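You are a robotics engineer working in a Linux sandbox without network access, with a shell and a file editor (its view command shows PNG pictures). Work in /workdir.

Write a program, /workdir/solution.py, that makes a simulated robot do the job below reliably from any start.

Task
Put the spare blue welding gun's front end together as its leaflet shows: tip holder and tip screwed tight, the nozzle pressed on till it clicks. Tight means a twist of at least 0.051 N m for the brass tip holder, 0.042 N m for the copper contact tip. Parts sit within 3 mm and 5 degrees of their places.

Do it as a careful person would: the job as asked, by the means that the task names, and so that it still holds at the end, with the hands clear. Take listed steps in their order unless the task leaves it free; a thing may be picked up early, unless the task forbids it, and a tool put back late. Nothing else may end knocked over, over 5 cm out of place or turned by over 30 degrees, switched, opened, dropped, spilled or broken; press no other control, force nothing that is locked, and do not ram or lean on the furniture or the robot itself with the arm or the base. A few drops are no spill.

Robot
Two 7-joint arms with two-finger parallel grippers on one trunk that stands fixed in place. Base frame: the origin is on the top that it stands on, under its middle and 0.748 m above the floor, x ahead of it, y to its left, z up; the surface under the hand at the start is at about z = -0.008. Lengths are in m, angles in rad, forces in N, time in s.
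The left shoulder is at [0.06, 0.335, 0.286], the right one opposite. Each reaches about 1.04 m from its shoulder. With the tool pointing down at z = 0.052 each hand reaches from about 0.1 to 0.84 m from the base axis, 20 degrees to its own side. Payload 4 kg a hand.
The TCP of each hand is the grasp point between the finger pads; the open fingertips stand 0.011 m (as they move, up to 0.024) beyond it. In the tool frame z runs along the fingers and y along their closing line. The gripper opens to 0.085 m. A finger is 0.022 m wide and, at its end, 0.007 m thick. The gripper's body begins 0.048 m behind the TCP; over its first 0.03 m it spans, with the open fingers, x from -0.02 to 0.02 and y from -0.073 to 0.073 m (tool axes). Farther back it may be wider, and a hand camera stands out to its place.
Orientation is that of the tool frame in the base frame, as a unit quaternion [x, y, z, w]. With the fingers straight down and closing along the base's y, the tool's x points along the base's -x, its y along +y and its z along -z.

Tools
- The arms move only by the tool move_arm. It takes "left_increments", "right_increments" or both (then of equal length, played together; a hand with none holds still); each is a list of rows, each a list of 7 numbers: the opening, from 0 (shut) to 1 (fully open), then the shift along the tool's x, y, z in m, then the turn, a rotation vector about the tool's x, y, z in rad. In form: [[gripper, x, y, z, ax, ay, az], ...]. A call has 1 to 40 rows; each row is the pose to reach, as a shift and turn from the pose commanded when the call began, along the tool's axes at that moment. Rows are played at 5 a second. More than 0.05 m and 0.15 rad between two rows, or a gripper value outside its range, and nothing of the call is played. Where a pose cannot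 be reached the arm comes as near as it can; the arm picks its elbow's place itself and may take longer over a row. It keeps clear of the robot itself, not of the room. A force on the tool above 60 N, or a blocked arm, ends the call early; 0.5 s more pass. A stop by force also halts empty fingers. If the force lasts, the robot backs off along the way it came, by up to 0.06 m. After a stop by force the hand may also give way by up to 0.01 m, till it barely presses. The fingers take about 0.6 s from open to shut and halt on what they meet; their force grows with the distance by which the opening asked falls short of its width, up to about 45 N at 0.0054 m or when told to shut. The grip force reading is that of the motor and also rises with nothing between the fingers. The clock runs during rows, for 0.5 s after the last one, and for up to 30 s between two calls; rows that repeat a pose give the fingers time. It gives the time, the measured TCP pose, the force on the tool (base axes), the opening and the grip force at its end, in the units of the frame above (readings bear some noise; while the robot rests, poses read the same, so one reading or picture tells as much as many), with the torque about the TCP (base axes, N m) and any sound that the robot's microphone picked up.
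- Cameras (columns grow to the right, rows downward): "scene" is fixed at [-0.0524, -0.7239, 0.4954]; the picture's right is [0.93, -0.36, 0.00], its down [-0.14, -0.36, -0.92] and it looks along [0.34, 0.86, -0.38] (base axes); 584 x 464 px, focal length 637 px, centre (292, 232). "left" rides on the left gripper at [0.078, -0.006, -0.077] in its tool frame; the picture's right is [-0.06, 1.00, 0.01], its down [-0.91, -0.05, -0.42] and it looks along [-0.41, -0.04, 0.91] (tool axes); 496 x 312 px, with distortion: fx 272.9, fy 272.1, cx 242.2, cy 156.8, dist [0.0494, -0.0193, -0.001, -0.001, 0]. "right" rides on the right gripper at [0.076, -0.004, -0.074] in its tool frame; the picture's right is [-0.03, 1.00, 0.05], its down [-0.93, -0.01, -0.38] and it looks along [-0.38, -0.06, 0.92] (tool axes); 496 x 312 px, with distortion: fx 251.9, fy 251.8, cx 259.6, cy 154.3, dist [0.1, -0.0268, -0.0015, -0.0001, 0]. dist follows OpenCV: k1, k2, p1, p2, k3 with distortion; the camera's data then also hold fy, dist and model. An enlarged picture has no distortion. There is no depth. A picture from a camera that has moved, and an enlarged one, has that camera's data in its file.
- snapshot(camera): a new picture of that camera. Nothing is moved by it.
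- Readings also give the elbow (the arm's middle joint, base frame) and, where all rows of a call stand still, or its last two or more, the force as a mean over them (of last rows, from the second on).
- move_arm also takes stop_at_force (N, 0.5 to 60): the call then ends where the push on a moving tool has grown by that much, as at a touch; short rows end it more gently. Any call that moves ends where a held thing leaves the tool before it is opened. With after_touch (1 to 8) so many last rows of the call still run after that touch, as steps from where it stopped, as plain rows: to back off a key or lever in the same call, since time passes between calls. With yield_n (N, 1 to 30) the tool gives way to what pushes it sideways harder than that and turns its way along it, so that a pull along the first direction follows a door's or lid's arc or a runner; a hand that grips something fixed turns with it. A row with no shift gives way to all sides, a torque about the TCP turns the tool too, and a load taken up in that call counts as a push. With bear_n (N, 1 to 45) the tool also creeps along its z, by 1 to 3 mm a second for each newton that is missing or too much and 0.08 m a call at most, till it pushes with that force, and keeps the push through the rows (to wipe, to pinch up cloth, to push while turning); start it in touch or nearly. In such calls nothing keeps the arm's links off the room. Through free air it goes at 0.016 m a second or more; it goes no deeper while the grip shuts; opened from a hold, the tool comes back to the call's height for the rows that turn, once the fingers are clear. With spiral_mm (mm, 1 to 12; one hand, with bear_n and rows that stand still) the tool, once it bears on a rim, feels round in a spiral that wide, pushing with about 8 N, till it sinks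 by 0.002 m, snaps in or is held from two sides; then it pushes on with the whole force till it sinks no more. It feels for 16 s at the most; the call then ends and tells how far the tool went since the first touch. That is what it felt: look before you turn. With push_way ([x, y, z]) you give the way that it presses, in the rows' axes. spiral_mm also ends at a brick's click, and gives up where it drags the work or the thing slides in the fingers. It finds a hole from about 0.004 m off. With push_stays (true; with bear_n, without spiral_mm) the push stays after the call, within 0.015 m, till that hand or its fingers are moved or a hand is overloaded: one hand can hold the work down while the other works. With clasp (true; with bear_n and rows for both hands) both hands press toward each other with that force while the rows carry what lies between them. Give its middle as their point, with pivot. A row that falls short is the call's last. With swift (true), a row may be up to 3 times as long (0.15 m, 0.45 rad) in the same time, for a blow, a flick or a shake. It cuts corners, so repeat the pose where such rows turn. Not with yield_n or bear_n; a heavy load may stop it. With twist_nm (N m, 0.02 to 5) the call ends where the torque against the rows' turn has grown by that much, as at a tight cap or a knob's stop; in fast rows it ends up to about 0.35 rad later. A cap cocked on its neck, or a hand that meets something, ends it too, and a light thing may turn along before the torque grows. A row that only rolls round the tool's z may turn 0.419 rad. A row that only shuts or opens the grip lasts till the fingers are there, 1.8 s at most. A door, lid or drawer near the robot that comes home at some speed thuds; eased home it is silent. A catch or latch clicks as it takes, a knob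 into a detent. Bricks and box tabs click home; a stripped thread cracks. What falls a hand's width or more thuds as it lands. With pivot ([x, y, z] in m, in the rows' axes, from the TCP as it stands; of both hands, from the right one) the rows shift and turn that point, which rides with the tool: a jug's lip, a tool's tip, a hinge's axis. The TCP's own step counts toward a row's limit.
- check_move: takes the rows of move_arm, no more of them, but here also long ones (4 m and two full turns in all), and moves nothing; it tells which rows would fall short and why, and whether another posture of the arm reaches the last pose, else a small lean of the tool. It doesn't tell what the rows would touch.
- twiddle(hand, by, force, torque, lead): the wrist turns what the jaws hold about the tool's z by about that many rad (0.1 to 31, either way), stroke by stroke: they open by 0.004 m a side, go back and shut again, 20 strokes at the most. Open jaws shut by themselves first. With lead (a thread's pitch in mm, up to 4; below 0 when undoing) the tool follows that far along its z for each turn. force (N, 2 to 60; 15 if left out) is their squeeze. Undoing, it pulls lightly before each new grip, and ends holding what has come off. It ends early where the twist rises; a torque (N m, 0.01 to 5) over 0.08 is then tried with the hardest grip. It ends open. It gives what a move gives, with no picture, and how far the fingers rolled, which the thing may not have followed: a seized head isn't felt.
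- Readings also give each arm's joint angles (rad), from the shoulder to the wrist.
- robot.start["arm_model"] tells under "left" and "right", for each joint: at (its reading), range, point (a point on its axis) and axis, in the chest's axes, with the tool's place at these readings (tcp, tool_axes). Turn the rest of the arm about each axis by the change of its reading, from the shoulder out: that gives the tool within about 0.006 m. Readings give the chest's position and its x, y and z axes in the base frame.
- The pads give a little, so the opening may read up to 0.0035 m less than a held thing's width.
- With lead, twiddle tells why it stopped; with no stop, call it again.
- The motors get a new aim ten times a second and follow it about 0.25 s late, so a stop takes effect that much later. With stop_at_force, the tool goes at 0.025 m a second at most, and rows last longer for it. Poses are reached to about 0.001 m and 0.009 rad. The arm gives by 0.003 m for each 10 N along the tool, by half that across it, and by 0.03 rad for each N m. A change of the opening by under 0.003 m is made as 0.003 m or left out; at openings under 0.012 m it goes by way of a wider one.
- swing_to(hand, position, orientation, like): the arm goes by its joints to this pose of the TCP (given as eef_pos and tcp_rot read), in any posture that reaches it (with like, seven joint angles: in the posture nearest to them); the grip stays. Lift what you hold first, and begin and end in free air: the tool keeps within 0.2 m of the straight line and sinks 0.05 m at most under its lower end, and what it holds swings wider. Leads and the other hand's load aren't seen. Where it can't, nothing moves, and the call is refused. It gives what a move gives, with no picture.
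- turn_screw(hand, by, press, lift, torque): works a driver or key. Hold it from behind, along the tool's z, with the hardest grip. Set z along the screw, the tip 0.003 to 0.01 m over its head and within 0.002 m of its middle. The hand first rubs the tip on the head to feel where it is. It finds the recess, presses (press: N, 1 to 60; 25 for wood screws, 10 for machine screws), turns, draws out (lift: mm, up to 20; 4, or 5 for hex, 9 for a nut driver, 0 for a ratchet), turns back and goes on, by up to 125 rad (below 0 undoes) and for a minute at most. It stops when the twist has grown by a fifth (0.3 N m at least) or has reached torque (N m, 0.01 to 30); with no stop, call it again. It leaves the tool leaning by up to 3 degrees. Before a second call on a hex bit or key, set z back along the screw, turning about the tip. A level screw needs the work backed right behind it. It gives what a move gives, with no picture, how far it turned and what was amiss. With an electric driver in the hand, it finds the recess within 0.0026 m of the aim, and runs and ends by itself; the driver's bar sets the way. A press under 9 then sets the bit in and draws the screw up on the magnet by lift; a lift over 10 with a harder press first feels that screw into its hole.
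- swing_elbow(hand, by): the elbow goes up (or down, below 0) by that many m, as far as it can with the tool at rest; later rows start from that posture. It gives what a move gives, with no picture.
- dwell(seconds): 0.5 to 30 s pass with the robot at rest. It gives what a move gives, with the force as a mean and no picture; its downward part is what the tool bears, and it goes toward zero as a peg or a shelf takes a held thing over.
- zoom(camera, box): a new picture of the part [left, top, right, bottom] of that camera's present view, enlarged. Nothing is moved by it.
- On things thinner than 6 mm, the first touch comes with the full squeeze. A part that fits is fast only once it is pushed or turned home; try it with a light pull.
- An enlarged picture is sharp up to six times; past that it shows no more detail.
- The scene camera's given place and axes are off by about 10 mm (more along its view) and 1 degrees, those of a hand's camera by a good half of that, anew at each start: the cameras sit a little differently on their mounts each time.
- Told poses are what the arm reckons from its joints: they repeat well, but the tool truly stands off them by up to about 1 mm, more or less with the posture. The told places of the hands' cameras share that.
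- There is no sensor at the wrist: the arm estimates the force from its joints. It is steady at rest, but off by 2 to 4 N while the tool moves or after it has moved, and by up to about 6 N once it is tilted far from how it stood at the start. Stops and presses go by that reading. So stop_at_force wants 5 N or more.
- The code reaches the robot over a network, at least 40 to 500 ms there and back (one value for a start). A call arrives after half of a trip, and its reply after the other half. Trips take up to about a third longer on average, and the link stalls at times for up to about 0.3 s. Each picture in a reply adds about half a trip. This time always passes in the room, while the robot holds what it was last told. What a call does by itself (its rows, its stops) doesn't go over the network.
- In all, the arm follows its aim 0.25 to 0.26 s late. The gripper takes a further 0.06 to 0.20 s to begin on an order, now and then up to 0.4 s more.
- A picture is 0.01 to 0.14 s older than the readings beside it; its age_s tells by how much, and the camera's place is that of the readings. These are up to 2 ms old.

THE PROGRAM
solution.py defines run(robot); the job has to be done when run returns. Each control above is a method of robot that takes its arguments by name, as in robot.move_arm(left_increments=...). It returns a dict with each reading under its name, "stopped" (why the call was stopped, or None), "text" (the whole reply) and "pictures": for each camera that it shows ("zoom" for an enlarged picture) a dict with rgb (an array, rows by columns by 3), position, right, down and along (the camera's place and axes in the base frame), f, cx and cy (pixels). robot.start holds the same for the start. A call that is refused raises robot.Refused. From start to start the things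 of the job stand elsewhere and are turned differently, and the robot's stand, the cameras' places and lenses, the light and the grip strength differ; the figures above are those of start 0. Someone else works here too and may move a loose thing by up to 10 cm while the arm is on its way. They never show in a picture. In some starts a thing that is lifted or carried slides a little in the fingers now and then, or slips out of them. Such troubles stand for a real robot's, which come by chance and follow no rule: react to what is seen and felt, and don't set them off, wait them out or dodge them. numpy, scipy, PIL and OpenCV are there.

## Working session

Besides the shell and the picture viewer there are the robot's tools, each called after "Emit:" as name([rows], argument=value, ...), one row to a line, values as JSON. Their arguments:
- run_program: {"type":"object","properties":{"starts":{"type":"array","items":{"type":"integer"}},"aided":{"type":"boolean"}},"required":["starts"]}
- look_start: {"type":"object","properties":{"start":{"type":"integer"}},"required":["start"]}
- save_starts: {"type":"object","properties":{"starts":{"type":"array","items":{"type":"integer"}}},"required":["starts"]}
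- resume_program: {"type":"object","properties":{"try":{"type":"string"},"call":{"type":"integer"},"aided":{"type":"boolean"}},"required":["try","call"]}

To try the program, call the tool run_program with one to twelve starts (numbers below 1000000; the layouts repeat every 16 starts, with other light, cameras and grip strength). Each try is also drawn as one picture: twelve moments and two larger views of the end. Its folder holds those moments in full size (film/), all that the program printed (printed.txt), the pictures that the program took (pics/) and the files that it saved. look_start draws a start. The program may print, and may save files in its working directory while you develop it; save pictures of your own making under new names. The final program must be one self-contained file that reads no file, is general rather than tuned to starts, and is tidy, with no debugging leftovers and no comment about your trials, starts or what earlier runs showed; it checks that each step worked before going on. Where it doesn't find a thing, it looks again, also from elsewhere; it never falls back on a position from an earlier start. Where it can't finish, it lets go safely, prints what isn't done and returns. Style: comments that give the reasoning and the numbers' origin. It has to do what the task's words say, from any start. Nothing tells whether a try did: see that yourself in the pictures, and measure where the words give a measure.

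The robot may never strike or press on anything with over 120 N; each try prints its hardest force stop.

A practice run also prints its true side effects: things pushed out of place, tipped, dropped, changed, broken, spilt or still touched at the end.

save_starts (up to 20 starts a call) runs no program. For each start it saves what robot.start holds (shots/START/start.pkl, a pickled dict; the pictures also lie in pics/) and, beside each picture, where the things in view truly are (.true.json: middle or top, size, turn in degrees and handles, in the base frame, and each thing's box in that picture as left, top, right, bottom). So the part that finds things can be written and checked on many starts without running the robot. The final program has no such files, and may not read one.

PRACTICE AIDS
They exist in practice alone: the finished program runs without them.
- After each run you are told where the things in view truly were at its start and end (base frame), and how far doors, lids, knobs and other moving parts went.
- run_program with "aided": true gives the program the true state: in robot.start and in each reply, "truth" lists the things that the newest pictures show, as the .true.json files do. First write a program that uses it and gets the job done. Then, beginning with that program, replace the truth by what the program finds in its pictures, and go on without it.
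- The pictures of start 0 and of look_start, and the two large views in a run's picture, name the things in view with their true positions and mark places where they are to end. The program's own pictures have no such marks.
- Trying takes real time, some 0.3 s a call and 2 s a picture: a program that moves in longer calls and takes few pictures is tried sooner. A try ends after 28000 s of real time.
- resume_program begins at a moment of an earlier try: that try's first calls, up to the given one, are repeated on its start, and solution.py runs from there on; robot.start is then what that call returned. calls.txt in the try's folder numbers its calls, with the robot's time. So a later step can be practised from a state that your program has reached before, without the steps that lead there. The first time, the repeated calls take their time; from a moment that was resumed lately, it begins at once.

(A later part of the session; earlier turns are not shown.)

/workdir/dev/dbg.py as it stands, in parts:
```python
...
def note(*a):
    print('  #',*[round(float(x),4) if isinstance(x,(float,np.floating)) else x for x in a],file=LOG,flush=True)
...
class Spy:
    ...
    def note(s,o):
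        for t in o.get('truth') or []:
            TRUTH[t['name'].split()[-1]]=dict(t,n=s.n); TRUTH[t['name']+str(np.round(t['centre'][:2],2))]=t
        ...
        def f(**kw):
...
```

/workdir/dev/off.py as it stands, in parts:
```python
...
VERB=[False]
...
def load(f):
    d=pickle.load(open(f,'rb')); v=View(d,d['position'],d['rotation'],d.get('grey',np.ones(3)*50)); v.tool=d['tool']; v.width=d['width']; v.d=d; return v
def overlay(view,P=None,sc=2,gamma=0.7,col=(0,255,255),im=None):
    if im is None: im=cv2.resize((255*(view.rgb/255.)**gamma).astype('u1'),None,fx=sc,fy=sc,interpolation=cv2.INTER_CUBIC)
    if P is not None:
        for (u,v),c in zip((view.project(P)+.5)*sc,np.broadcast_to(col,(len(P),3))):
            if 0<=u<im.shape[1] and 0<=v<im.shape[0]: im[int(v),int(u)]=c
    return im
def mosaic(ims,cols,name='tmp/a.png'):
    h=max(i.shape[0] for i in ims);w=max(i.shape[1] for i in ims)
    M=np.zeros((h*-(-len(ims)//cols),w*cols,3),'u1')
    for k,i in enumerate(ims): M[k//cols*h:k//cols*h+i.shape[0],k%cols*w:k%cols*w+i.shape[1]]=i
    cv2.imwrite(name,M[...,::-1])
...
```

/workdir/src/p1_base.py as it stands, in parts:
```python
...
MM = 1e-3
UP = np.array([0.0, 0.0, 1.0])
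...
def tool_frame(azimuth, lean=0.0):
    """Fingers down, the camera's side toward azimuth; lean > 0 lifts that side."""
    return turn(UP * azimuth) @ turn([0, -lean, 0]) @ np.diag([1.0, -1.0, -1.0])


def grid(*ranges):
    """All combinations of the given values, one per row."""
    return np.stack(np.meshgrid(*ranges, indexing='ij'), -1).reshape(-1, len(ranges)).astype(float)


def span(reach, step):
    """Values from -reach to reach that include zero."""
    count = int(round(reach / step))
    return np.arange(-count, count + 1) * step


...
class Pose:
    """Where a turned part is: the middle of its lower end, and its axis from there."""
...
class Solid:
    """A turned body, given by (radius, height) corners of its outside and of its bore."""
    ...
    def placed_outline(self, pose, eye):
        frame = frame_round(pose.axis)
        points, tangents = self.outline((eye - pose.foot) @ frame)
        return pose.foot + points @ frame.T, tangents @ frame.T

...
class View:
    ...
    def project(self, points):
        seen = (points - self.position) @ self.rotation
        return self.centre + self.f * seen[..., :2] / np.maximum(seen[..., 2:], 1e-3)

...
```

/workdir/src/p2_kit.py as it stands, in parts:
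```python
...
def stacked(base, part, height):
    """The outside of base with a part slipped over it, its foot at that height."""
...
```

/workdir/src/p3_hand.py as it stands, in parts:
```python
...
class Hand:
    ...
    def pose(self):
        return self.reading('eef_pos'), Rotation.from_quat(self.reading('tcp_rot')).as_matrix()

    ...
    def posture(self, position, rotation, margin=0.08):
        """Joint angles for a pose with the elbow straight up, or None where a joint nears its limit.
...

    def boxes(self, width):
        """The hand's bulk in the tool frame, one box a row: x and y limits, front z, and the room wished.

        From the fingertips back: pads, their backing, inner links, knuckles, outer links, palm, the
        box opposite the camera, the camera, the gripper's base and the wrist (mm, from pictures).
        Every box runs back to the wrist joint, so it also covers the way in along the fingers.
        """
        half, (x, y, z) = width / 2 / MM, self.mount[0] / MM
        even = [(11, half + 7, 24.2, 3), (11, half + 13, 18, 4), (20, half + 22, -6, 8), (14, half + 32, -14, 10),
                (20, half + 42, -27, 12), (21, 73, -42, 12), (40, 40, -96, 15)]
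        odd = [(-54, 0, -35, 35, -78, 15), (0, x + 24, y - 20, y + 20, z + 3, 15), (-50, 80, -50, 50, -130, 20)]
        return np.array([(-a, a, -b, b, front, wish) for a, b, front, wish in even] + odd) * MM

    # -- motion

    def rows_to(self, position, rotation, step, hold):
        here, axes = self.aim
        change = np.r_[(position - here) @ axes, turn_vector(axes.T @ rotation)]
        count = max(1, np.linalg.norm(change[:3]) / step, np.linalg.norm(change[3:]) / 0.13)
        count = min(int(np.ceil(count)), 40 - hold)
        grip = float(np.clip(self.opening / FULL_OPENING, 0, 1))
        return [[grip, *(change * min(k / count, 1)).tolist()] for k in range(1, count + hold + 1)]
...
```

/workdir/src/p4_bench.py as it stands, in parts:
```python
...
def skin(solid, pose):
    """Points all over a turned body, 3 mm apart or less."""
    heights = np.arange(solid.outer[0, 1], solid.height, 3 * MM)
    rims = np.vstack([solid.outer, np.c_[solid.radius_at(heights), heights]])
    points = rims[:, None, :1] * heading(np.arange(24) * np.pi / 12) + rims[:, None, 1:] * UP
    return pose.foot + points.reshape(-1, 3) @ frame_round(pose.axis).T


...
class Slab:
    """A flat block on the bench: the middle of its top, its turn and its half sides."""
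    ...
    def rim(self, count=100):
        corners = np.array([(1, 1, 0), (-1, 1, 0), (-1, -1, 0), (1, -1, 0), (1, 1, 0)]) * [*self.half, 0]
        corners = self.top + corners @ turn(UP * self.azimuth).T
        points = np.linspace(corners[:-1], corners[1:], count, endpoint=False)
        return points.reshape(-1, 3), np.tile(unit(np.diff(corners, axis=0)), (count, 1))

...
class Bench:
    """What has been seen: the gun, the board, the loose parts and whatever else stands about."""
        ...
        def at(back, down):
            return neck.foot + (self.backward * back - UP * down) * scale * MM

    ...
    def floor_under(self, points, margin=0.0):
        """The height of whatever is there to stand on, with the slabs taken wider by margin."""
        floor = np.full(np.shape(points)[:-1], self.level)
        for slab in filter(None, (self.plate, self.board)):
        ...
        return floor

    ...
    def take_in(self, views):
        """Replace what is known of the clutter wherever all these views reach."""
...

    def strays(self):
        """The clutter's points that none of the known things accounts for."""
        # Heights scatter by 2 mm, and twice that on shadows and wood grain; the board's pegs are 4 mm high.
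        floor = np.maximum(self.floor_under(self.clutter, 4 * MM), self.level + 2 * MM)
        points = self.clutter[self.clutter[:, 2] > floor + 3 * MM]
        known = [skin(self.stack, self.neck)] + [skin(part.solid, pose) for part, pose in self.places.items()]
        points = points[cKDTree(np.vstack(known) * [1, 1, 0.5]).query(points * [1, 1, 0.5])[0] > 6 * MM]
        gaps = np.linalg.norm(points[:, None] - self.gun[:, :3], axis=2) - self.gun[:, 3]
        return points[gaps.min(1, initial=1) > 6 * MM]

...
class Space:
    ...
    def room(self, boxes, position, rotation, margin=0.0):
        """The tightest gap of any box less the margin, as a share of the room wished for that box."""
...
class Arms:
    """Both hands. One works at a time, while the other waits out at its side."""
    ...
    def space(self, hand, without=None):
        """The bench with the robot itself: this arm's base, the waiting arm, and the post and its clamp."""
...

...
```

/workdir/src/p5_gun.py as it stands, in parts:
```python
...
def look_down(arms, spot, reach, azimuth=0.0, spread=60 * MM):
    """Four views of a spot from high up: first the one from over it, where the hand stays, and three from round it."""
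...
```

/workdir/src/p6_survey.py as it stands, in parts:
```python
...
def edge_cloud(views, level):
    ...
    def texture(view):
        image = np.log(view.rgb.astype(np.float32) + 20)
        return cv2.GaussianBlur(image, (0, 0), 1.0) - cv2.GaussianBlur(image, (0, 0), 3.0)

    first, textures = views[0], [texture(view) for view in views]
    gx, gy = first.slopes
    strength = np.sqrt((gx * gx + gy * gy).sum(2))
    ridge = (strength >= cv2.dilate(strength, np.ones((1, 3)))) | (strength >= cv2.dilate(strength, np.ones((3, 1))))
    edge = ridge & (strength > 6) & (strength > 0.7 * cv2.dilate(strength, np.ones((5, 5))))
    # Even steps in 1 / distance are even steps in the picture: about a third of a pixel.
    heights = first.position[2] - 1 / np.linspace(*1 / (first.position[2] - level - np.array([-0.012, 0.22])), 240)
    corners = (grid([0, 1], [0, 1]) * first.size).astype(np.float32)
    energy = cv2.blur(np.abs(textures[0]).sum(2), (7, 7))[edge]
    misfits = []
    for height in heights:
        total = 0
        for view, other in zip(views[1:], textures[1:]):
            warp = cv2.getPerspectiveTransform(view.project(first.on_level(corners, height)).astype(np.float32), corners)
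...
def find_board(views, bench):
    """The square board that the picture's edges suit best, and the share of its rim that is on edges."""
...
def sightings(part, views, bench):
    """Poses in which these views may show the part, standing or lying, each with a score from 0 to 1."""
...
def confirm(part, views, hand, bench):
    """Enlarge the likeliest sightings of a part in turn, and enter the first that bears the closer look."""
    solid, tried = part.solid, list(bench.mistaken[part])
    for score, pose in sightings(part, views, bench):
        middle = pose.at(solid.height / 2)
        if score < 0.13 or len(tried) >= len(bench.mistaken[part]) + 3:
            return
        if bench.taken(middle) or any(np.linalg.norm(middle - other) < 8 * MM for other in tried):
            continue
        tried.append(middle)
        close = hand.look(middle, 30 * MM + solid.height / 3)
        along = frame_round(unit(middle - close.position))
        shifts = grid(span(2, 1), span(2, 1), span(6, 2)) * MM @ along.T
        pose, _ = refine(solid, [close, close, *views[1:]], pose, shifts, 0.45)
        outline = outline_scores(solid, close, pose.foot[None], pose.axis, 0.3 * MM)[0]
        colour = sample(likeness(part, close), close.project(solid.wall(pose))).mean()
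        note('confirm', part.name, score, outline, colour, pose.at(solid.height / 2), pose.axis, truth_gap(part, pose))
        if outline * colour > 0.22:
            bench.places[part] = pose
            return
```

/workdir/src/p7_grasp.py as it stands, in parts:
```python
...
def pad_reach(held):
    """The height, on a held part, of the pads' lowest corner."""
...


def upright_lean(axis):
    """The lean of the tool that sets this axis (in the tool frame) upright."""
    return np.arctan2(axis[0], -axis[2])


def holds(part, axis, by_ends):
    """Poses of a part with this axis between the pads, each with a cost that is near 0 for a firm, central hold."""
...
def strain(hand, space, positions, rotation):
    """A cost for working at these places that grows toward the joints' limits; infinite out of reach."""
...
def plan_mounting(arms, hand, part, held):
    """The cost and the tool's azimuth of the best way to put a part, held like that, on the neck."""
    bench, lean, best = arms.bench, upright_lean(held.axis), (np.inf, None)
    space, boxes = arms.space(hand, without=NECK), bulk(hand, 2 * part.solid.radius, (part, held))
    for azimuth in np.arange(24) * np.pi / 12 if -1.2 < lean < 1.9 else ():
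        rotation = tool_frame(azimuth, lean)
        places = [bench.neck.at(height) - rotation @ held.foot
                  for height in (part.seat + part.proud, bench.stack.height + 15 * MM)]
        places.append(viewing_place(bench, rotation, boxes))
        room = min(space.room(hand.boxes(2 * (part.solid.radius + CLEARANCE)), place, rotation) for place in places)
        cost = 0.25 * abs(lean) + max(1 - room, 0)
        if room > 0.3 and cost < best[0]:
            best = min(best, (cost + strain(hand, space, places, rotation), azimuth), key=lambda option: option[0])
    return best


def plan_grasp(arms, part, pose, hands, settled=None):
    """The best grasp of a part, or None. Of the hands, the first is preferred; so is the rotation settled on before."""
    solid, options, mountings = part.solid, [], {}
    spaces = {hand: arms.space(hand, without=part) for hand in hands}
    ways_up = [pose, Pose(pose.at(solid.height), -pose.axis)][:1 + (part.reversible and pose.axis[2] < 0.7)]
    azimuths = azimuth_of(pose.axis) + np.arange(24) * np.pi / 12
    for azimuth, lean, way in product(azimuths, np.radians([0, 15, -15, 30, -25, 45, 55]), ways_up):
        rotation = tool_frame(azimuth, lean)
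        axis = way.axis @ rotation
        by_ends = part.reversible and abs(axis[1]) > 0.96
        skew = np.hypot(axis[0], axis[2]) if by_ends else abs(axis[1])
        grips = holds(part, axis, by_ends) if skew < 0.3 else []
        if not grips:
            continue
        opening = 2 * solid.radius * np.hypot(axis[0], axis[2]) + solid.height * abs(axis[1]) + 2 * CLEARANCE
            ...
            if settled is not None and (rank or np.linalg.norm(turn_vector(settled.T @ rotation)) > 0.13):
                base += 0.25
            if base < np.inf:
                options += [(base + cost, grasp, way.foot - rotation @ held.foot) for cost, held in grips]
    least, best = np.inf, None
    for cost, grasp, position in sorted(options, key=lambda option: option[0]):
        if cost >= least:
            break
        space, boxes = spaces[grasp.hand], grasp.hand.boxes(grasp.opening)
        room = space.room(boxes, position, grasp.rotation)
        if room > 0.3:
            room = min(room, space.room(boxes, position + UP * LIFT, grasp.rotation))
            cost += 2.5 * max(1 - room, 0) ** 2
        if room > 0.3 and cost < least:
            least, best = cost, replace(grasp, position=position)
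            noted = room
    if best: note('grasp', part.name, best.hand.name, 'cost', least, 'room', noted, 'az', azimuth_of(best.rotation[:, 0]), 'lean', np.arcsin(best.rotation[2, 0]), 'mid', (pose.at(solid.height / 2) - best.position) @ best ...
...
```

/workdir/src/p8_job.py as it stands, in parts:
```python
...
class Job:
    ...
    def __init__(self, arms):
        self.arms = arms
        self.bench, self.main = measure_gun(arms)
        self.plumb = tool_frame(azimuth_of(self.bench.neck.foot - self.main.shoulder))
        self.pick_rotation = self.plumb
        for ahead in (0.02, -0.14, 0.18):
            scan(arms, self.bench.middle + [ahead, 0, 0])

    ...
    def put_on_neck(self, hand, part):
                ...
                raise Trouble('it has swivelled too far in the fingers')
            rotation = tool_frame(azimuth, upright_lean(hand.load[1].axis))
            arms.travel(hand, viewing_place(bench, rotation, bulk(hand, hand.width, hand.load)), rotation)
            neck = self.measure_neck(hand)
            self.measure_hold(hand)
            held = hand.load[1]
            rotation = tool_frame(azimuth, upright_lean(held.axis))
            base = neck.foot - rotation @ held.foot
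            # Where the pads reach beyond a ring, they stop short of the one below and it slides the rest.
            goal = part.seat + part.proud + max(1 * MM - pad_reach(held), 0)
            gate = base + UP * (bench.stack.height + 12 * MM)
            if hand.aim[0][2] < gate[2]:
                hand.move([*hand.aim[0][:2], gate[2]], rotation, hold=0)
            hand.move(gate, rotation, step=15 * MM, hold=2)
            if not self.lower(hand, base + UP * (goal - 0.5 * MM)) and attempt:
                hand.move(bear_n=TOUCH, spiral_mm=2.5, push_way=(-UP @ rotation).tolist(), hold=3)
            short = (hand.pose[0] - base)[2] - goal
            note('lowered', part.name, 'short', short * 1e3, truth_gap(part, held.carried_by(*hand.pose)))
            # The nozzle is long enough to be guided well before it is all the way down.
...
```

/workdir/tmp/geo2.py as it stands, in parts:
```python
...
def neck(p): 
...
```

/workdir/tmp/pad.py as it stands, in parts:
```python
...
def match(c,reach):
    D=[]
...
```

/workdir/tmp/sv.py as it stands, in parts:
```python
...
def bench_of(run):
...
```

Emit:
run_program(starts=[50,48], aided=true)

```text
start 50: the program ran to its end; ended at 380 s after 207 calls; force stops 0; side effects: none; picture: runs/022_start50/film.png
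truly, at the start (base frame, m): black heat shield middle [0.417, -0.163, 0.007], turned 166.0 degrees; red insulator middle [0.337, 0.017, 0.006], turned -5.0 degrees; nozzle spring middle [0.34, -0.189, 0.007], turned 25.0 degrees; white gas diffuser middle [0.209, -0.182, 0.01], turned 33.0 degrees; brass tip holder middle [0.316, -0.123, 0.028], turned -4.0 degrees; copper contact tip middle [0.319, -0.154, 0.022], turned -85.0 degrees; gas nozzle middle [0.364, -0.101, 0.054], turned -5.0 degrees; welding gun leaflet middle [0.558, 0.124, 0.122], turned -84.0 degrees; long steel rib middle [0.346, -0.342, 0.03], turned -90.0 degrees; long steel rib middle [0.38, -0.342, 0.03], turned -90.0 degrees; long steel rib middle [0.312, -0.341, 0.03], turned -90.0 degrees; long steel rib middle [0.279, -0.341, 0.03], turned -90.0 degrees; long rib comb middle [0.329, -0.341, 0.012], turned -90.0 degrees; black leg insert middle [0.467, -0.291, 0.01], turned -72.0 degrees; black leg insert middle [0.446, -0.365, 0.01], turned -85.0 degrees; black leg insert middle [0.463, -0.214, 0.01], turned -97.0 degrees
truly, at the end (base frame, m): black heat shield middle [0.417, -0.163, 0.007], turned 166.0 degrees; red insulator middle [0.337, 0.017, 0.006], turned -5.0 degrees; nozzle spring middle [0.34, -0.189, 0.007], turned 25.0 degrees; white gas diffuser middle [0.209, -0.182, 0.01], turned 33.0 degrees; brass tip holder middle [0.316, -0.123, 0.028], turned -4.0 degrees; copper contact tip middle [0.319, -0.154, 0.022], turned -85.0 degrees; gas nozzle middle [0.364, -0.101, 0.054], turned -5.0 degrees; slotted steel plate middle [0.312, -0.638, 0.003], turned -82.0 degrees
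heat shield: there is no room for the fingers round it
heat shield: there is no room for the fingers round it
heat shield: there is no room for the fingers round it
heat shield: there is no room for the fingers round it
heat shield: there is no room for the fingers round it
heat shield: there is no room for the fingers round it
heat shield: there is no room for the fingers round it
heat shield: there is no room for the fingers round it
heat shield: there is no room for the fingers round it
heat shield: there is no room for the fingers round it
Stopped: the heat shield could not be fitted. Not done: heat shield, insulator, spring, tip holder, diffuser, contact tip, nozzle.
cpu 182 pics 126

start 48: the program ran to its end; ended at 372 s after 195 calls; force stops 0; side effects: none; picture: runs/022_start48/film.png
truly, at the start (base frame, m): black heat shield middle [0.387, -0.037, 0.013], turned 73.0 degrees; red insulator middle [0.224, -0.095, -0.002], turned 117.0 degrees; nozzle spring middle [0.193, -0.014, -0.001], turned 146.0 degrees; white gas diffuser middle [0.433, -0.125, 0.002], turned -10.0 degrees; brass tip holder middle [0.303, -0.12, 0.014], turned 37.0 degrees; copper contact tip middle [0.327, -0.152, 0.014], turned -84.0 degrees; gas nozzle middle [0.372, -0.098, 0.046], turned 149.0 degrees; welding gun leaflet middle [0.586, 0.111, 0.135], turned -83.0 degrees; long steel rib middle [0.376, -0.325, 0.024], turned -84.0 degrees; long steel rib middle [0.341, -0.329, 0.024], turned -84.0 degrees; long steel rib middle [0.305, -0.333, 0.024], turned -84.0 degrees; long steel rib middle [0.269, -0.337, 0.024], turned -84.0 degrees; black leg insert middle [0.472, -0.185, 0.002], turned -117.0 degrees; black leg insert middle [0.511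, -0.266, 0.002], turned -54.0 degrees; hand guard middle [0.313, 0.289, -0.002], turned -85.0 degrees; black leg insert middle [0.461, -0.343, 0.002], turned -83.0 degrees
truly, at the end (base frame, m): black heat shield middle [0.387, -0.037, 0.013], turned 73.0 degrees; red insulator middle [0.224, -0.095, -0.002], turned 117.0 degrees; nozzle spring middle [0.193, -0.014, -0.001], turned 146.0 degrees; white gas diffuser middle [0.433, -0.125, 0.002], turned -10.0 degrees; brass tip holder middle [0.303, -0.12, 0.014], turned 37.0 degrees; copper contact tip middle [0.327, -0.152, 0.014], turned -84.0 degrees; gas nozzle middle [0.372, -0.098, 0.046], turned 149.0 degrees; rusty dumbbell disc middle [0.219, 0.597, 0.008], turned -129.0 degrees; slotted steel plate middle [0.349, -0.621, -0.005], turned -82.0 degrees; dumbbell grip middle [0.269, 0.43, 0.048], turned -44.0 degrees; dumbbell leaflet middle [0.527, 0.611, 0.135], turned -84.0 degrees
heat shield: there is no room for the fingers round it
heat shield: there is no room for the fingers round it
heat shield: there is no room for the fingers round it
heat shield: there is no room for the fingers round it
heat shield: there is no room for the fingers round it
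heat shield: there is no room for the fingers round it
heat shield: there is no room for the fingers round it
heat shield: there is no room for the fingers round it
heat shield: there is no room for the fingers round it
heat shield: there is no room for the fingers round it
Stopped: the heat shield could not be fitted. Not done: heat shield, insulator, spring, tip holder, diffuser, contact tip, nozzle.
cpu 178 pics 115
```

```bash
cd /workdir && grep "#" runs/022_start50/log.txt | head -22 | cut -c1-190; cat >> dev/dbg.py <<'E'
_pg=plan_grasp; NPG=[0]
def plan_grasp(arms,part,pose,hands,settled=None):
    B=arms.bench; NPG[0]+=1; sl=lambda s: s and (s.top,s.azimuth,s.half); parts=list(B.mistaken)
    pickle.dump(dict(neck=B.neck.foot,scale=B.scale,back=B.backward,places={parts.index(p):(q.foot,q.axis) for p,q in B.places.items()},board=sl(B.board),plate=sl(B.plate),clutter=B.clutter,seen=B.seen,
        stack=(B.stack.outer,B.stack.bore),part=parts.index(part),pose=(pose.foot,pose.axis),hands=[h.name for h in hands],mounts={h.name:h.mount for h in hands},settled=settled),open(f'g{NPG[0]:02d}.pkl','wb'))
    t=time.process_time(); g=_pg(arms,part,pose,hands,settled); note('plan',NPG[0],g is not None,time.process_time()-t); return g
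E
cat >> dev/off.py <<'E'
class Fake:
    start=pickle.load(open('/workdir/shots/0/start.pkl','rb')); Refused=Exception
def state(f):
    d=pickle.load(open(f,'rb')); A=Arms(Fake); B=A.bench=Bench(Pose(d['neck'],UP),d['scale'],d['neck']+d['back']); parts=list(B.loose)
    B.places={parts[k]:Pose(*v) for k,v in d['places'].items()}; B.board=d['board'] and Slab(*d['board']); B.plate=Slab(*d['plate']); B.clutter=d['clutter']; B.seen=d['seen']; B.stack=Solid(*d['stack'],1.0)
    H={h.name:h for h in A.hands}
    for n,m in d['mounts'].items(): H[n].mount=m
    return A,parts[d['part']],Pose(*d['pose']),[H[n] for n in d['hands']],d['settled']
E
cat > tmp/t10.py <<'E'
exec(open('tmp/sv.py').read()); VERB[0]=True
B,tiles,T=bench_of('020_start50'); A=Arms(Fake); A.bench=B
for V in tiles: B.take_in(V)
B.board=find_board(tiles[0],B)[0]; part=B.loose[0]; pose=sightings(part,tiles[2],B)[0][1]; B.places[part]=pose
H=A.hands[0]; R=tool_frame(0); g=holds(part,UP@R,False); print(len(g),min(g,key=lambda g:g[0]))
sp=A.space(H,without=part); p=pose.at(.028)
print(sp.room(H.boxes(.035),p,R),strain(H,sp,[p],R),H.posture(p,R))
t=time.time(); print(plan_grasp(A,part,pose,A.hands),time.time()-t)
E
python3 tmp/t10.py
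```

```text
  # neck rough [0.2794 0.0292 0.115 ] 0.3988 1.0
  # neck [0.2793 0.0287 0.1147] 0.9908 0.5505
  # confirm heat shield 0.2878 0.5479 0.9996 [ 0.417  -0.1616  0.0079] [0. 0. 1.] gap [0.  1.4 0.9] tilt 0
  # confirm insulator 0.6467 0.7391 0.9985 [0.3374 0.0181 0.0083] [0. 0. 1.] gap [0.4 1.1 2.3] tilt 0
  # confirm tip holder 0.2099 0.4773 0.7187 [ 0.3161 -0.1217  0.0295] [0. 0. 1.] gap [0.1 1.3 1.5] tilt 0
  # confirm diffuser 0.1759 0.6072 0.4941 [ 0.2091 -0.1803  0.0115] [0. 0. 1.] gap [0.1 1.7 1.5] tilt 0
  # confirm contact tip 0.2487 0.5324 0.8325 [ 0.3193 -0.1529  0.0252] [0. 0. 1.] gap [0.3 1.1 3.2] tilt 0
  # confirm nozzle 0.3842 0.5726 0.9006 [ 0.3645 -0.0998  0.0564] [0. 0. 1.] gap [0.5 1.2 2.4] tilt 0
  # confirm spring 0.3598 0.5231 0.8283 [ 0.3399 -0.1874  0.0096] [0. 0. 1.] gap [-0.1  1.6  2.6] tilt 0
  # TROUBLE heat shield there is no room for the fingers round it
  # confirm heat shield 0.6415 0.6796 1.0 [ 0.4161 -0.1632  0.0067] [0. 0. 1.] gap [-0.9 -0.2 -0.3] tilt 0
  # confirm insulator 0.5877 0.8203 0.9629 [0.3384 0.0179 0.0069] [0. 0. 1.] gap [1.4 0.9 0.9] tilt 0
  # confirm tip holder 0.3299 0.2367 0.8236 [ 0.4618 -0.2156  0.0135] [0. 0. 1.] gap [145.8 -92.6 -14.5] tilt 0
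  # confirm tip holder 0.255 0.4834 0.7189 [ 0.3156 -0.122   0.0276] [0. 0. 1.] gap [-0.4  1.  -0.4] tilt 0
  # confirm contact tip 0.3469 0.6551 0.7045 [ 0.3182 -0.1536  0.0227] [0. 0. 1.] gap [-0.8  0.4  0.7] tilt 0
  # confirm nozzle 0.376 0.5195 0.8073 [ 0.3642 -0.1008  0.0538] [0. 0. 1.] gap [ 0.2  0.2 -0.2] tilt 0
  # confirm spring 0.2209 0.2899 0.9048 [ 0.4753 -0.2774  0.0148] [0.948  0.3182 0.    ] gap [135.3 -88.4   7.8] tilt 0
  # TROUBLE heat shield there is no room for the fingers round it
  # confirm heat shield 0.5891 0.6328 1.0 [ 0.4165 -0.1629  0.0073] [0. 0. 1.] gap [-0.5  0.1  0.3] tilt 0
  # confirm insulator 0.5446 0.7742 0.937 [0.3382 0.0189 0.0061] [0. 0. 1.] gap [1.2 1.9 0.1] tilt 0
  # confirm tip holder 0.4032 0.2412 0.8499 [ 0.4619 -0.215   0.0157] [0. 0. 1.] gap [145.9 -92.  -12.3] tilt 0
  # confirm tip holder 0.3067 0.5424 0.6644 [ 0.3154 -0.1213  0.0269] [0. 0. 1.] gap [-0.6  1.7 -1.1] tilt 0
142 (np.float64(0.2842980521604228), Pose(foot=array([0.    , 0.    , 0.0209]), axis=array([ 0.,  0., -1.])))
-0.3333333333333333 0.03774421343803546 [ 0.9432  0.9858  0.      1.1946 -0.      0.9612 -0.9436]
None 4.458896636962891
```

```bash
cd /workdir && python3 - <<'E'
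s=open('src/p4_bench.py').read()
s=s.replace("rims = np.vstack([solid.outer, np.c_[","rims = np.vstack([solid.outer, solid.bore, np.c_[")
open('src/p4_bench.py','w').write(s)
s=open('src/p6_survey.py').read()
s=s.replace("if outline * colour > 0.22:","if outline > 0.33 and colour > 0.35:")
open('src/p6_survey.py','w').write(s)
E
grep -h confirm runs/022*/log.txt | python3 -c "
import sys,re,collections,numpy as np
D=collections.defaultdict(list)
for l in sys.stdin:
    m=re.match(r'\s*# confirm (\D+) ([\d.-]+) ([\d.-]+) ([\d.-]+).*gap \[(.*?)\]',l); g=np.array(m[5].split(),float); D[m[1],bool(np.linalg.norm(g[:2])<8)].append([float(m[i]) for i in (2,3,4)])
for k in sorted(D): a=np.array(D[k]); print(k,len(a),a.min(0),a.max(0))
"
cat > tmp/t10.py <<'E'
exec(open('tmp/sv.py').read()); VERB[0]=True
for run in sys.argv[1:]:
    B,tiles,T=bench_of(run); A=Arms(Fake); A.bench=B; print(run)
    for V in tiles: B.take_in(V)
    B.board=find_board(tiles[0],B)[0]
    for w,part in zip(W,B.loose):
        F=[f for V in tiles for f in sightings(part,V,B) if np.linalg.norm(f[1].at(part.solid.height/2)-T[w]['centre'])<.008]; B.places[part]=max(F,key=lambda f:f[0])[1]
    hands=sorted(A.hands,key=lambda hand: max(abs(np.linalg.norm((place - hand.shoulder)[:2]) - 0.47) for place in (B.neck.foot, B.middle)))
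    for part in B.loose:
        t=time.time(); g=plan_grasp(A,part,B.places[part],hands)
        if g is None or time.time()-t>8: print('  !!',part.name,g is not None,round(time.time()-t))
E
export OMP_NUM_THREADS=1; (timeout 550 python3 tmp/t10.py 020_start{48,49,50,51} > tmp/o1 2>&1 &  timeout 550 python3 tmp/t10.py 020_start{52,53,54,55}  > tmp/o2 2>&1; wait); cat tmp/o1 tmp/o2 | sed -E 's/([0-9]\.[0-9]{2})[0-9]+/\1/g; s/# grasp//; s/  +/ /g'
```

```text
020_start48
 heat shield left cost 2.07 room 0.99 az -1.04 lean 0.0 mid [ 0. 0. 21.] False
 insulator left cost 0.79 room 0.89 az 0.26 lean 0.0 mid [ 0. 0. 21.] True
 spring left cost 0.64 room 1.08 az -1.04 lean 0.0 mid [ 0. 0. 21.] True
 tip holder left cost 2.09 room 1.06 az -0.55 lean 0.0 mid [ 9.70 -0. 19.77] False
 diffuser left cost 0.31 room 0.94 az -0.78 lean 0.0 mid [ 2. -0. 15.] True
 contact tip left cost 0.82 room 0.87 az -1.57 lean 0.0 mid [ 0. 0. 26.22] True
 nozzle left cost 0.26 room 5.30 az -1.04 lean 0.0 mid [ 0. 0. 20.50] True
020_start49
 heat shield right cost 2.08 room 0.98 az 0.26 lean 0.0 mid [ 4. 0. 20.] False
 !! insulator False 8
 spring right cost 0.55 room 0.89 az 1.30 lean 0.0 mid [ 0. 0. 20.] True
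 tip holder right cost 0.29 room 0.90 az 1.04 lean 0.0 mid [ 0. 0. 17.78] True
 diffuser right cost 2.87 room 0.48 az 2.75 lean -0.26 mid [-2. -0. 28.] False
 !! diffuser True 9
 contact tip right cost 0.35 room 1.10 az 1.30 lean 0.0 mid [ 0. 0. 19.27] True
 nozzle right cost 0.25 room 5.72 az 0.78 lean 0.0 mid [ 0. 0. 21.48] True
020_start50
 heat shield left cost 2.07 room 0.90 az 0.0 lean 0.0 mid [-2. 0. 20.] False
 insulator left cost 1.14 room 0.83 az -0.26 lean -0.26 mid [ 6. -0. 22.] True
 spring left cost 1.39 room 0.52 az -1.57 lean 0.26 mid [-8. 0. 16.] True
 tip holder left cost 0.34 room 1.04 az -2.09 lean 0.0 mid [-2. -0. 17.73] True
 diffuser left cost 0.40 room 1.18 az -1.57 lean 0.0 mid [-4. 0. 18.] True
 contact tip left cost 0.46 room 1.04 az -2.09 lean 0.0 mid [-6. -0. 19.23] True
 nozzle left cost 0.26 room 4.65 az -1.04 lean 0.0 mid [ 0. 0. 20.50] True
020_start51
 heat shield right cost 2.36 room 0.96 az -1.83 lean 0.0 mid [ 0. 0. 20.] False
 insulator left cost 0.71 room 0.93 az -2.35 lean 0.0 mid [ 0. 0. 21.] True
 spring left cost 0.60 room 0.91 az -0.26 lean 0.0 mid [-2. -0. 20.] True
 tip holder left cost 0.35 room 0.99 az -2.61 lean 0.0 mid [ 0. 0. 20.84] True
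 diffuser left cost 3.85 room 0.30 az 1.48 lean 0.26 mid [ 2. -0. 27.] False
 !! diffuser True 11
 contact tip left cost 0.71 room 0.84 az 1.57 lean -0.26 mid [ 6.34 -0. 18.27] True
 nozzle left cost 0.25 room 4.72 az -1.04 lean 0.0 mid [ 0. 0. 21.47] True
020_start52
 heat shield right cost 2.40 room 0.90 az -0.26 lean -0.43 mid [ 8. 0. 21.] False
 insulator right cost 0.79 room 0.89 az 2.87 lean 0.0 mid [ 0. 0. 21.] True
 spring right cost 0.64 room 1.04 az 1.30 lean 0.0 mid [ 0. 0. 21.] True
 tip holder right cost 2.98 room 0.70 az 2.74 lean 0.26 mid [ 3.64 -0.44 22.21] False
 diffuser left cost 0.98 room 0.55 az -0.78 lean 0.0 mid [ 0. 0. 17.] True
 contact tip right cost 0.41 room 0.97 az 0.78 lean 0.0 mid [ 4. -0. 19.22] True
 nozzle right cost 0.26 room 4.39 az 0.78 lean 0.0 mid [ 0. 0. 20.50] True
020_start53
 heat shield right cost 3.20 room 0.36 az 0.0 lean -0.26 mid [ 6. 0. 20.] False
 !! insulator False 4
 spring right cost 1.06 room 0.89 az 0.78 lean -0.43 mid [ 8. -0. 21.] True
 !! tip holder False 1
 diffuser right cost 0.40 room 0.92 az -1.30 lean 0.0 mid [ 0. 0. 17.] True
 contact tip right cost 0.33 room 1.07 az 1.04 lean 0.0 mid [ 0. 0. 19.26] True
 nozzle right cost 0.25 room 2.65 az 1.04 lean 0.0 mid [ 0. 0. 20.49] True
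020_start54
 !! heat shield False 4
 insulator right cost 0.72 room 0.89 az 1.30 lean 0.0 mid [ 0. 0. 21.] True
 spring right cost 0.61 room 0.99 az 1.04 lean 0.0 mid [ 0. 0. 21.] True
 tip holder right cost 0.30 room 1.07 az 0.78 lean 0.0 mid [ 0. 0. 19.71] True
 diffuser right cost 1.38 room 0.76 az 1.57 lean 0.78 mid [-10. -0. 23.] True
 contact tip right cost 0.37 room 0.95 az 1.30 lean 0.0 mid [ 2. 0. 19.22] True
 nozzle right cost 0.24 room 5.13 az 1.04 lean 0.0 mid [ 0. 0. 20.50] True
020_start55
 !! heat shield False 9
 insulator left cost 1.56 room 0.68 az -1.83 lean -0.43 mid [ 6. 0. 23.] True
 spring left cost 0.59 room 0.86 az -1.30 lean 0.0 mid [ 0. 0. 20.] True
 tip holder left cost 0.30 room 1.00 az 0.26 lean 0.0 mid [ 0. 0. 16.83] True
 diffuser left cost 2.88 room 0.54 az -1.74 lean -0.43 mid [ 6. -0. 20.] False
 !! diffuser True 12
 contact tip left cost 0.62 room 0.97 az -2.35 lean 0.0 mid [-4. 0. 24.31] True
 nozzle left cost 0.25 room 4.92 az -1.04 lean 0.0 mid [ 0. 0. 21.47] TrueTraceback (most recent call last):
  File "<string>", line 5, in <module>
    m=re.match(r'\s*# confirm (\D+) ([\d.-]+) ([\d.-]+) ([\d.-]+).*gap \[(.*?)\]',l); g=np.array(m[5].split(),float); D[m[1],bool(np.linalg.norm(g[:2])<8)].append([float(m[i]) for i in (2,3,4)])
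                                                                                                 ~^^^
TypeError: 'NoneType' object is not subscriptable
```

```bash
cd /workdir && python3 - <<'E'
s=open('src/p7_grasp.py').read()
s=s.replace('''def upright_lean(axis):''','''def release_height(part, held):
    """Where on the neck a part is let go. Pads that reach beyond a ring stop short of the one below."""
    return part.seat + part.proud + max(1.5 * MM - pad_reach(held), 0)


def upright_lean(axis):''')
s=s.replace("for height in (part.seat + part.proud, bench.stack.height + 15 * MM)]","for height in (release_height(part, held), bench.stack.height + 15 * MM)]")
open('src/p7_grasp.py','w').write(s)
s=open('src/p8_job.py').read()
s=s.replace('''            # Where the pads reach beyond a ring, they stop short of the one below and it slides the rest.
            goal = part.seat + part.proud + max(1 * MM - pad_reach(held), 0)
''','''            goal = release_height(part, held)
''')
open('src/p8_job.py','w').write(s)
E
cat >> tmp/sv.py <<'E'
def full(run):
    import os
    B,tiles,T=bench_of(run); A=Arms(Fake); A.bench=B; f=f'runs/{run}/full.pkl'
    if not os.path.exists(f):
        for V in tiles: B.take_in(V)
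        b=find_board(tiles[0],B)[0]; P=[]
        for w,part in zip(W,B.loose):
            F=[f for V in tiles for f in sightings(part,V,B) if np.linalg.norm(f[1].at(part.solid.height/2)-T[w]['centre'])<.008]; p=max(F,key=lambda f:f[0])[1]; P.append((p.foot,p.axis))
        pickle.dump((B.clutter,B.seen,(b.top,b.azimuth,b.half),P),open(f,'wb'))
    B.clutter,B.seen,b,P=pickle.load(open(f,'rb')); B.board=Slab(*b); B.places={part:Pose(*p) for part,p in zip(B.loose,P)}
    hands=sorted(A.hands,key=lambda hand: max(abs(np.linalg.norm((place - hand.shoulder)[:2]) - 0.47) for place in (B.neck.foot, B.middle)))
    return A,B,tiles,T,hands
def show_obst(B,v,sc=2):
    im=overlay(v,sc=sc); P=B.strays()
    col=cv2.applyColorMap((np.sqrt(np.clip((P[:,2]-B.floor_under(P,.004))/.1,0,1))*255).astype('u1')[:,None],cv2.COLORMAP_JET)[:,0,::-1]
    for (u,w),c in zip((v.project(P)+.5)*sc,col): cv2.circle(im,(int(u),int(w)),2,c.tolist(),-1)
    overlay(v,B.board.rim()[0],sc=sc,im=im,col=(255,255,255)); overlay(v,B.plate.rim()[0],sc=sc,im=im,col=(255,0,255))
    for part,pose in B.places.items(): overlay(v,part.solid.placed_outline(pose,v.position)[0],sc=sc,im=im)
    return im
E
cat > tmp/t11.py <<'E'
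exec(open('tmp/sv.py').read()); VERB[0]=True
ims=[]
for s in (49,53,54,55):
    A,B,tiles,T,hands=full(f'020_start{s}'); ims.append(show_obst(B,tiles[0][0])[:,100:850])
    if s in(49,53):
      part=B.loose[3]
      for H in hands:
        out=[]
        for phi in (-60,-45,45,60,75,90):
            ax=UP@tool_frame(0,np.radians(phi)); held=Pose(np.array([0,0,.015])-ax*.022,ax); out.append((phi,np.round([v if v is not None else 9 for v in plan_mounting(A,H,part,held)],2).tolist(),sum(H.posture(B.neck.at(.06),tool_frame(a,np.radians(phi))) is not None for a in np.arange(24)*np.pi/12)))
        print(H.name,out)
mosaic(ims,2)
E
python3 tmp/t11.py
```

```text
right [(-60, [0.68, 5.5], 14), (-45, [0.28, 5.76], 17), (45, [0.34, 2.62], 17), (60, [0.67, 2.36], 14), (75, [inf, 9.0], 8), (90, [inf, 9.0], 7)]
left [(-60, [inf, 9.0], 16), (-45, [0.25, 6.02], 16), (45, [0.36, 0.79], 12), (60, [0.84, 1.05], 12), (75, [inf, 9.0], 8), (90, [inf, 9.0], 4)]
right [(-60, [0.68, 5.24], 14), (-45, [0.29, 5.76], 14), (45, [0.34, 2.62], 15), (60, [0.57, 2.09], 14), (75, [inf, 9.0], 9), (90, [inf, 9.0], 10)]
left [(-60, [0.32, 4.45], 15), (-45, [0.23, 5.76], 14), (45, [0.62, 1.31], 9), (60, [0.86, 1.31], 0), (75, [inf, 9.0], 0), (90, [inf, 9.0], 2)]
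```

View /workdir/tmp/a.png

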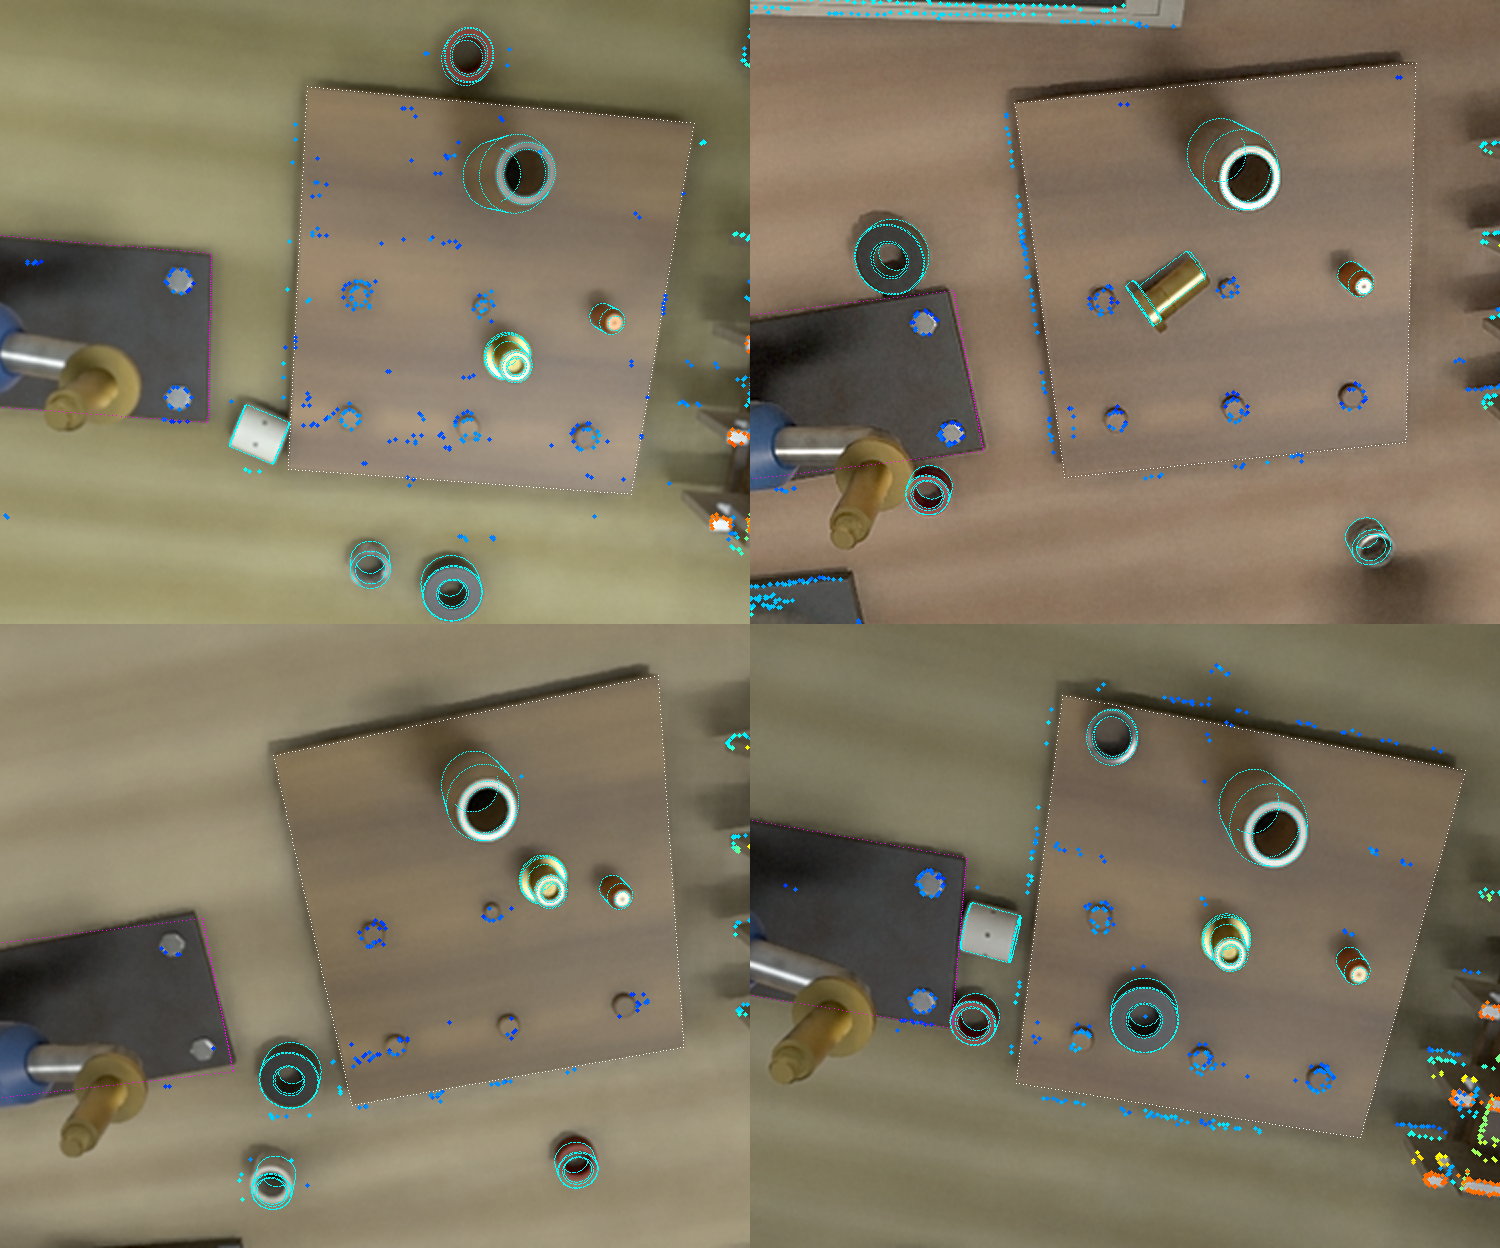

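```bash
cd /workdir && python3 - <<'E'
s=open('src/p6_survey.py').read()
s=s.replace('''    edge = ridge & (strength > 6) & (strength > 0.7 * cv2.dilate(strength, np.ones((5, 5))))
''','''    # A faint edge near a strong one, such as a thing's shadow, would be given that one's height.
    edge = ridge & (strength > 6) & (strength > 0.7 * cv2.dilate(strength, np.ones((5, 5))))
    edge &= strength > 0.35 * cv2.dilate(strength, np.ones((21, 21)))
''')
open('src/p6_survey.py','w').write(s)
s=open('src/p3_hand.py').read()
a=s.index("    def boxes(self, width):"); b=s.index("    # -- motion")
s=s[:a]+'''    def boxes(self, width, between=0.0):
        """The hand's bulk in the tool frame, one box a row: x and y limits, front z, and the room wished.

        From the fingertips back: pads, their backing, inner links, knuckles, outer links, palm, the
        gripper's base, the box opposite the camera, the camera and the wrist (mm, from pictures).
        Every box runs back to the wrist joint, so it also covers the way in along the fingers.
        between is the width that stays free between the pads as they close.
        """
        half, inner, (x, y, z) = width / 2 / MM, between / 2 / MM, self.mount[0] / MM
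        fingers = [(-11, 11, *sorted((side * inner, side * (half + thick))), front, wish)
                   for thick, front, wish in ((7, 24.2, 3), (13, 18, 4)) for side in (-1, 1)]
        even = [(20, half + 22, -6, 8), (14, half + 32, -14, 10), (20, half + 42, -27, 12), (21, 73, -42, 12),
                (40, 40, -96, 15)]
        odd = [(-54, 0, -35, 35, -78, 15), (0, x + 24, y - 20, y + 20, z + 3, 15), (-50, 80, -50, 50, -130, 20)]
        return np.array(fingers + [(-a, a, -b, b, front, wish) for a, b, front, wish in even] + odd) * MM

'''+s[b:]
open('src/p3_hand.py','w').write(s)
s=open('src/p4_bench.py').read()
s=s.replace("floor = np.maximum(self.floor_under(self.clutter, 4 * MM)","floor = np.maximum(self.floor_under(self.clutter, 8 * MM)")
s=s.replace("query(points * [1, 1, 0.5])[0] > 6 * MM]","query(points * [1, 1, 0.5])[0] > 7 * MM]")
open('src/p4_bench.py','w').write(s)
s=open('src/p7_grasp.py').read()
s=s.replace("grasp.hand.boxes(grasp.opening)","grasp.hand.boxes(grasp.opening, grasp.width)")
s=s.replace("-1.2 < lean < 1.9","abs(lean) < 1.9").replace("[0, 15, -15, 30, -25, 45, 55]","[0, 8, -8, 18, -18, 30, -28, 45, 55]")
open('src/p7_grasp.py','w').write(s)
s=open('src/p8_job.py').read()
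s=s.replace('''        for ahead in (0.02, -0.14, 0.18):''','''        # One wide look for tall things all round, then three closer ones for the parts.
        self.bench.take_in(look_down(arms, self.bench.neck.foot * [1, 1, 0] + [0.05, 0, 0], 0.25))
        for ahead in (0.02, -0.14, 0.18):''')
open('src/p8_job.py','w').write(s)
E
rm -f runs/020*/full.pkl
cat > tmp/t10.py <<'E'
exec(open('tmp/sv.py').read()); VERB[0]=True
for run in sys.argv[1:]:
    A,B,tiles,T,hands=full(run); print(run); B.seen=np.vstack([B.seen,grid(np.arange(.1,.5,.02),B.neck.foot[1]+span(.38,.02),[B.level])])
    for part in list(B.loose):
        t=time.time(); g=plan_grasp(A,part,B.places[part],hands)
        if g is None or time.time()-t>12: print('  !!',part.name,g is not None,round(time.time()-t))
        B.stack=stacked(B.stack,part,part.seat); del B.places[part]
        if part.name=='diffuser': break
E
export OMP_NUM_THREADS=1; (timeout 550 python3 tmp/t10.py 020_start{48,49,50,51} > tmp/o1 2>&1 &  timeout 550 python3 tmp/t10.py 020_start{52,53,54,55}  > tmp/o2 2>&1; wait); cat tmp/o1 tmp/o2 | sed -E 's/([0-9]\.[0-9]{2})[0-9]+/\1/g; s/# grasp//; s/  +/ /g'
```

```text
020_start48
 heat shield left cost 0.88 room 0.95 az -1.30 lean -0.13 mid [ 2. -0. 21.] True
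 insulator left cost 0.78 room 0.88 az -0.26 lean 0.0 mid [ 0. 0. 21.] True
 spring left cost 0.64 room 0.99 az -1.04 lean 0.0 mid [ 0. 0. 21.] True
 tip holder left cost 2.09 room 1.06 az -0.55 lean 0.0 mid [ 9.70 -0. 19.77] False
 diffuser left cost 0.30 room 0.94 az -0.78 lean 0.0 mid [ 0. 0. 15.] True
020_start49
 heat shield right cost 0.79 room 0.81 az 1.30 lean -0.13 mid [-0. -0. 21.] True
 insulator right cost 1.10 room 0.73 az 0.0 lean -0.13 mid [ 2. 0. 22.] True
 spring right cost 0.55 room 0.89 az 1.30 lean 0.0 mid [ 0. 0. 20.] True
 tip holder right cost 0.26 room 1.23 az 0.78 lean 0.0 mid [ 0. 0. 16.78] True
 diffuser left cost 2.13 room 1.18 az -1.69 lean -0.48 mid [ 6. 0. 15.] True
020_start50
 heat shield left cost 0.91 room 0.92 az 0.0 lean -0.13 mid [ 4. 0. 21.] True
 insulator left cost 1.15 room 0.97 az -0.26 lean -0.31 mid [ 8. 0. 22.] True
 spring left cost 0.68 room 0.80 az -1.57 lean 0.13 mid [-6. 0. 17.] True
 tip holder left cost 0.32 room 0.97 az -2.35 lean 0.0 mid [ 0. 0. 17.73] True
 diffuser left cost 0.34 room 1.23 az -1.30 lean 0.0 mid [ 0. 0. 18.] True
020_start51
 heat shield left cost 0.75 room 0.79 az -1.57 lean 0.13 mid [ 0. -0. 21.] True
 insulator left cost 0.71 room 0.93 az -2.35 lean 0.0 mid [ 0. 0. 21.] True
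 spring left cost 0.60 room 0.91 az -0.26 lean 0.0 mid [-2. -0. 20.] True
 tip holder left cost 0.30 room 0.99 az -2.61 lean 0.0 mid [ 0. 0. 16.84] True
 diffuser left cost 3.45 room 0.45 az -2.18 lean 0.52 mid [ 4. 0. 23.] False
 !! diffuser True 21
020_start52
 heat shield right cost 1.06 room 1.00 az -0.26 lean -0.31 mid [ 6. 0. 22.] True
 insulator right cost 0.79 room 0.89 az 2.87 lean 0.0 mid [ 0. 0. 21.] True
 spring right cost 0.64 room 1.04 az 1.30 lean 0.0 mid [ 0. 0. 21.] True
 tip holder right cost 2.08 room 0.81 az 3.00 lean 0.13 mid [ 3.71 0. 21.01] False
 diffuser left cost 0.51 room 0.94 az -1.30 lean 0.0 mid [ 0. 0. 18.] True
020_start53
 heat shield right cost 1.86 room 0.36 az 0.0 lean -0.13 mid [-6. 0. 21.] True
 !! insulator False 6
 spring right cost 1.09 room 0.87 az 1.04 lean -0.48 mid [ 8. -0. 21.] True
 !! tip holder False 2
 diffuser right cost 0.41 room 0.92 az -1.30 lean 0.0 mid [ 0. 0. 17.] True
020_start54
 heat shield right cost 1.06 room 0.72 az 1.57 lean 0.31 mid [-6. -0. 21.] True
 insulator right cost 0.72 room 0.89 az 1.30 lean 0.0 mid [ 0. 0. 21.] True
 spring right cost 0.61 room 1.13 az 1.04 lean 0.0 mid [ 0. 0. 21.] True
 tip holder right cost 0.30 room 1.08 az 0.78 lean 0.0 mid [ 0. 0. 19.71] True
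 diffuser right cost 0.76 room 0.94 az -1.30 lean -0.31 mid [ 0. -0. 21.] True
020_start55
 heat shield left cost 0.70 room 0.93 az -1.30 lean -0.13 mid [ 2. -0. 21.] True
 insulator left cost 1.32 room 0.67 az -1.83 lean -0.48 mid [ 8. 0. 21.] True
 spring left cost 0.58 room 0.86 az -1.30 lean 0.0 mid [ 0. 0. 20.] True
 tip holder left cost 0.27 room 1.15 az -0.52 lean 0.0 mid [ 0. 0. 16.83] True
 diffuser left cost 2.25 room 0.33 az -1.74 lean -0.48 mid [ 2. -0. 19.] True
```

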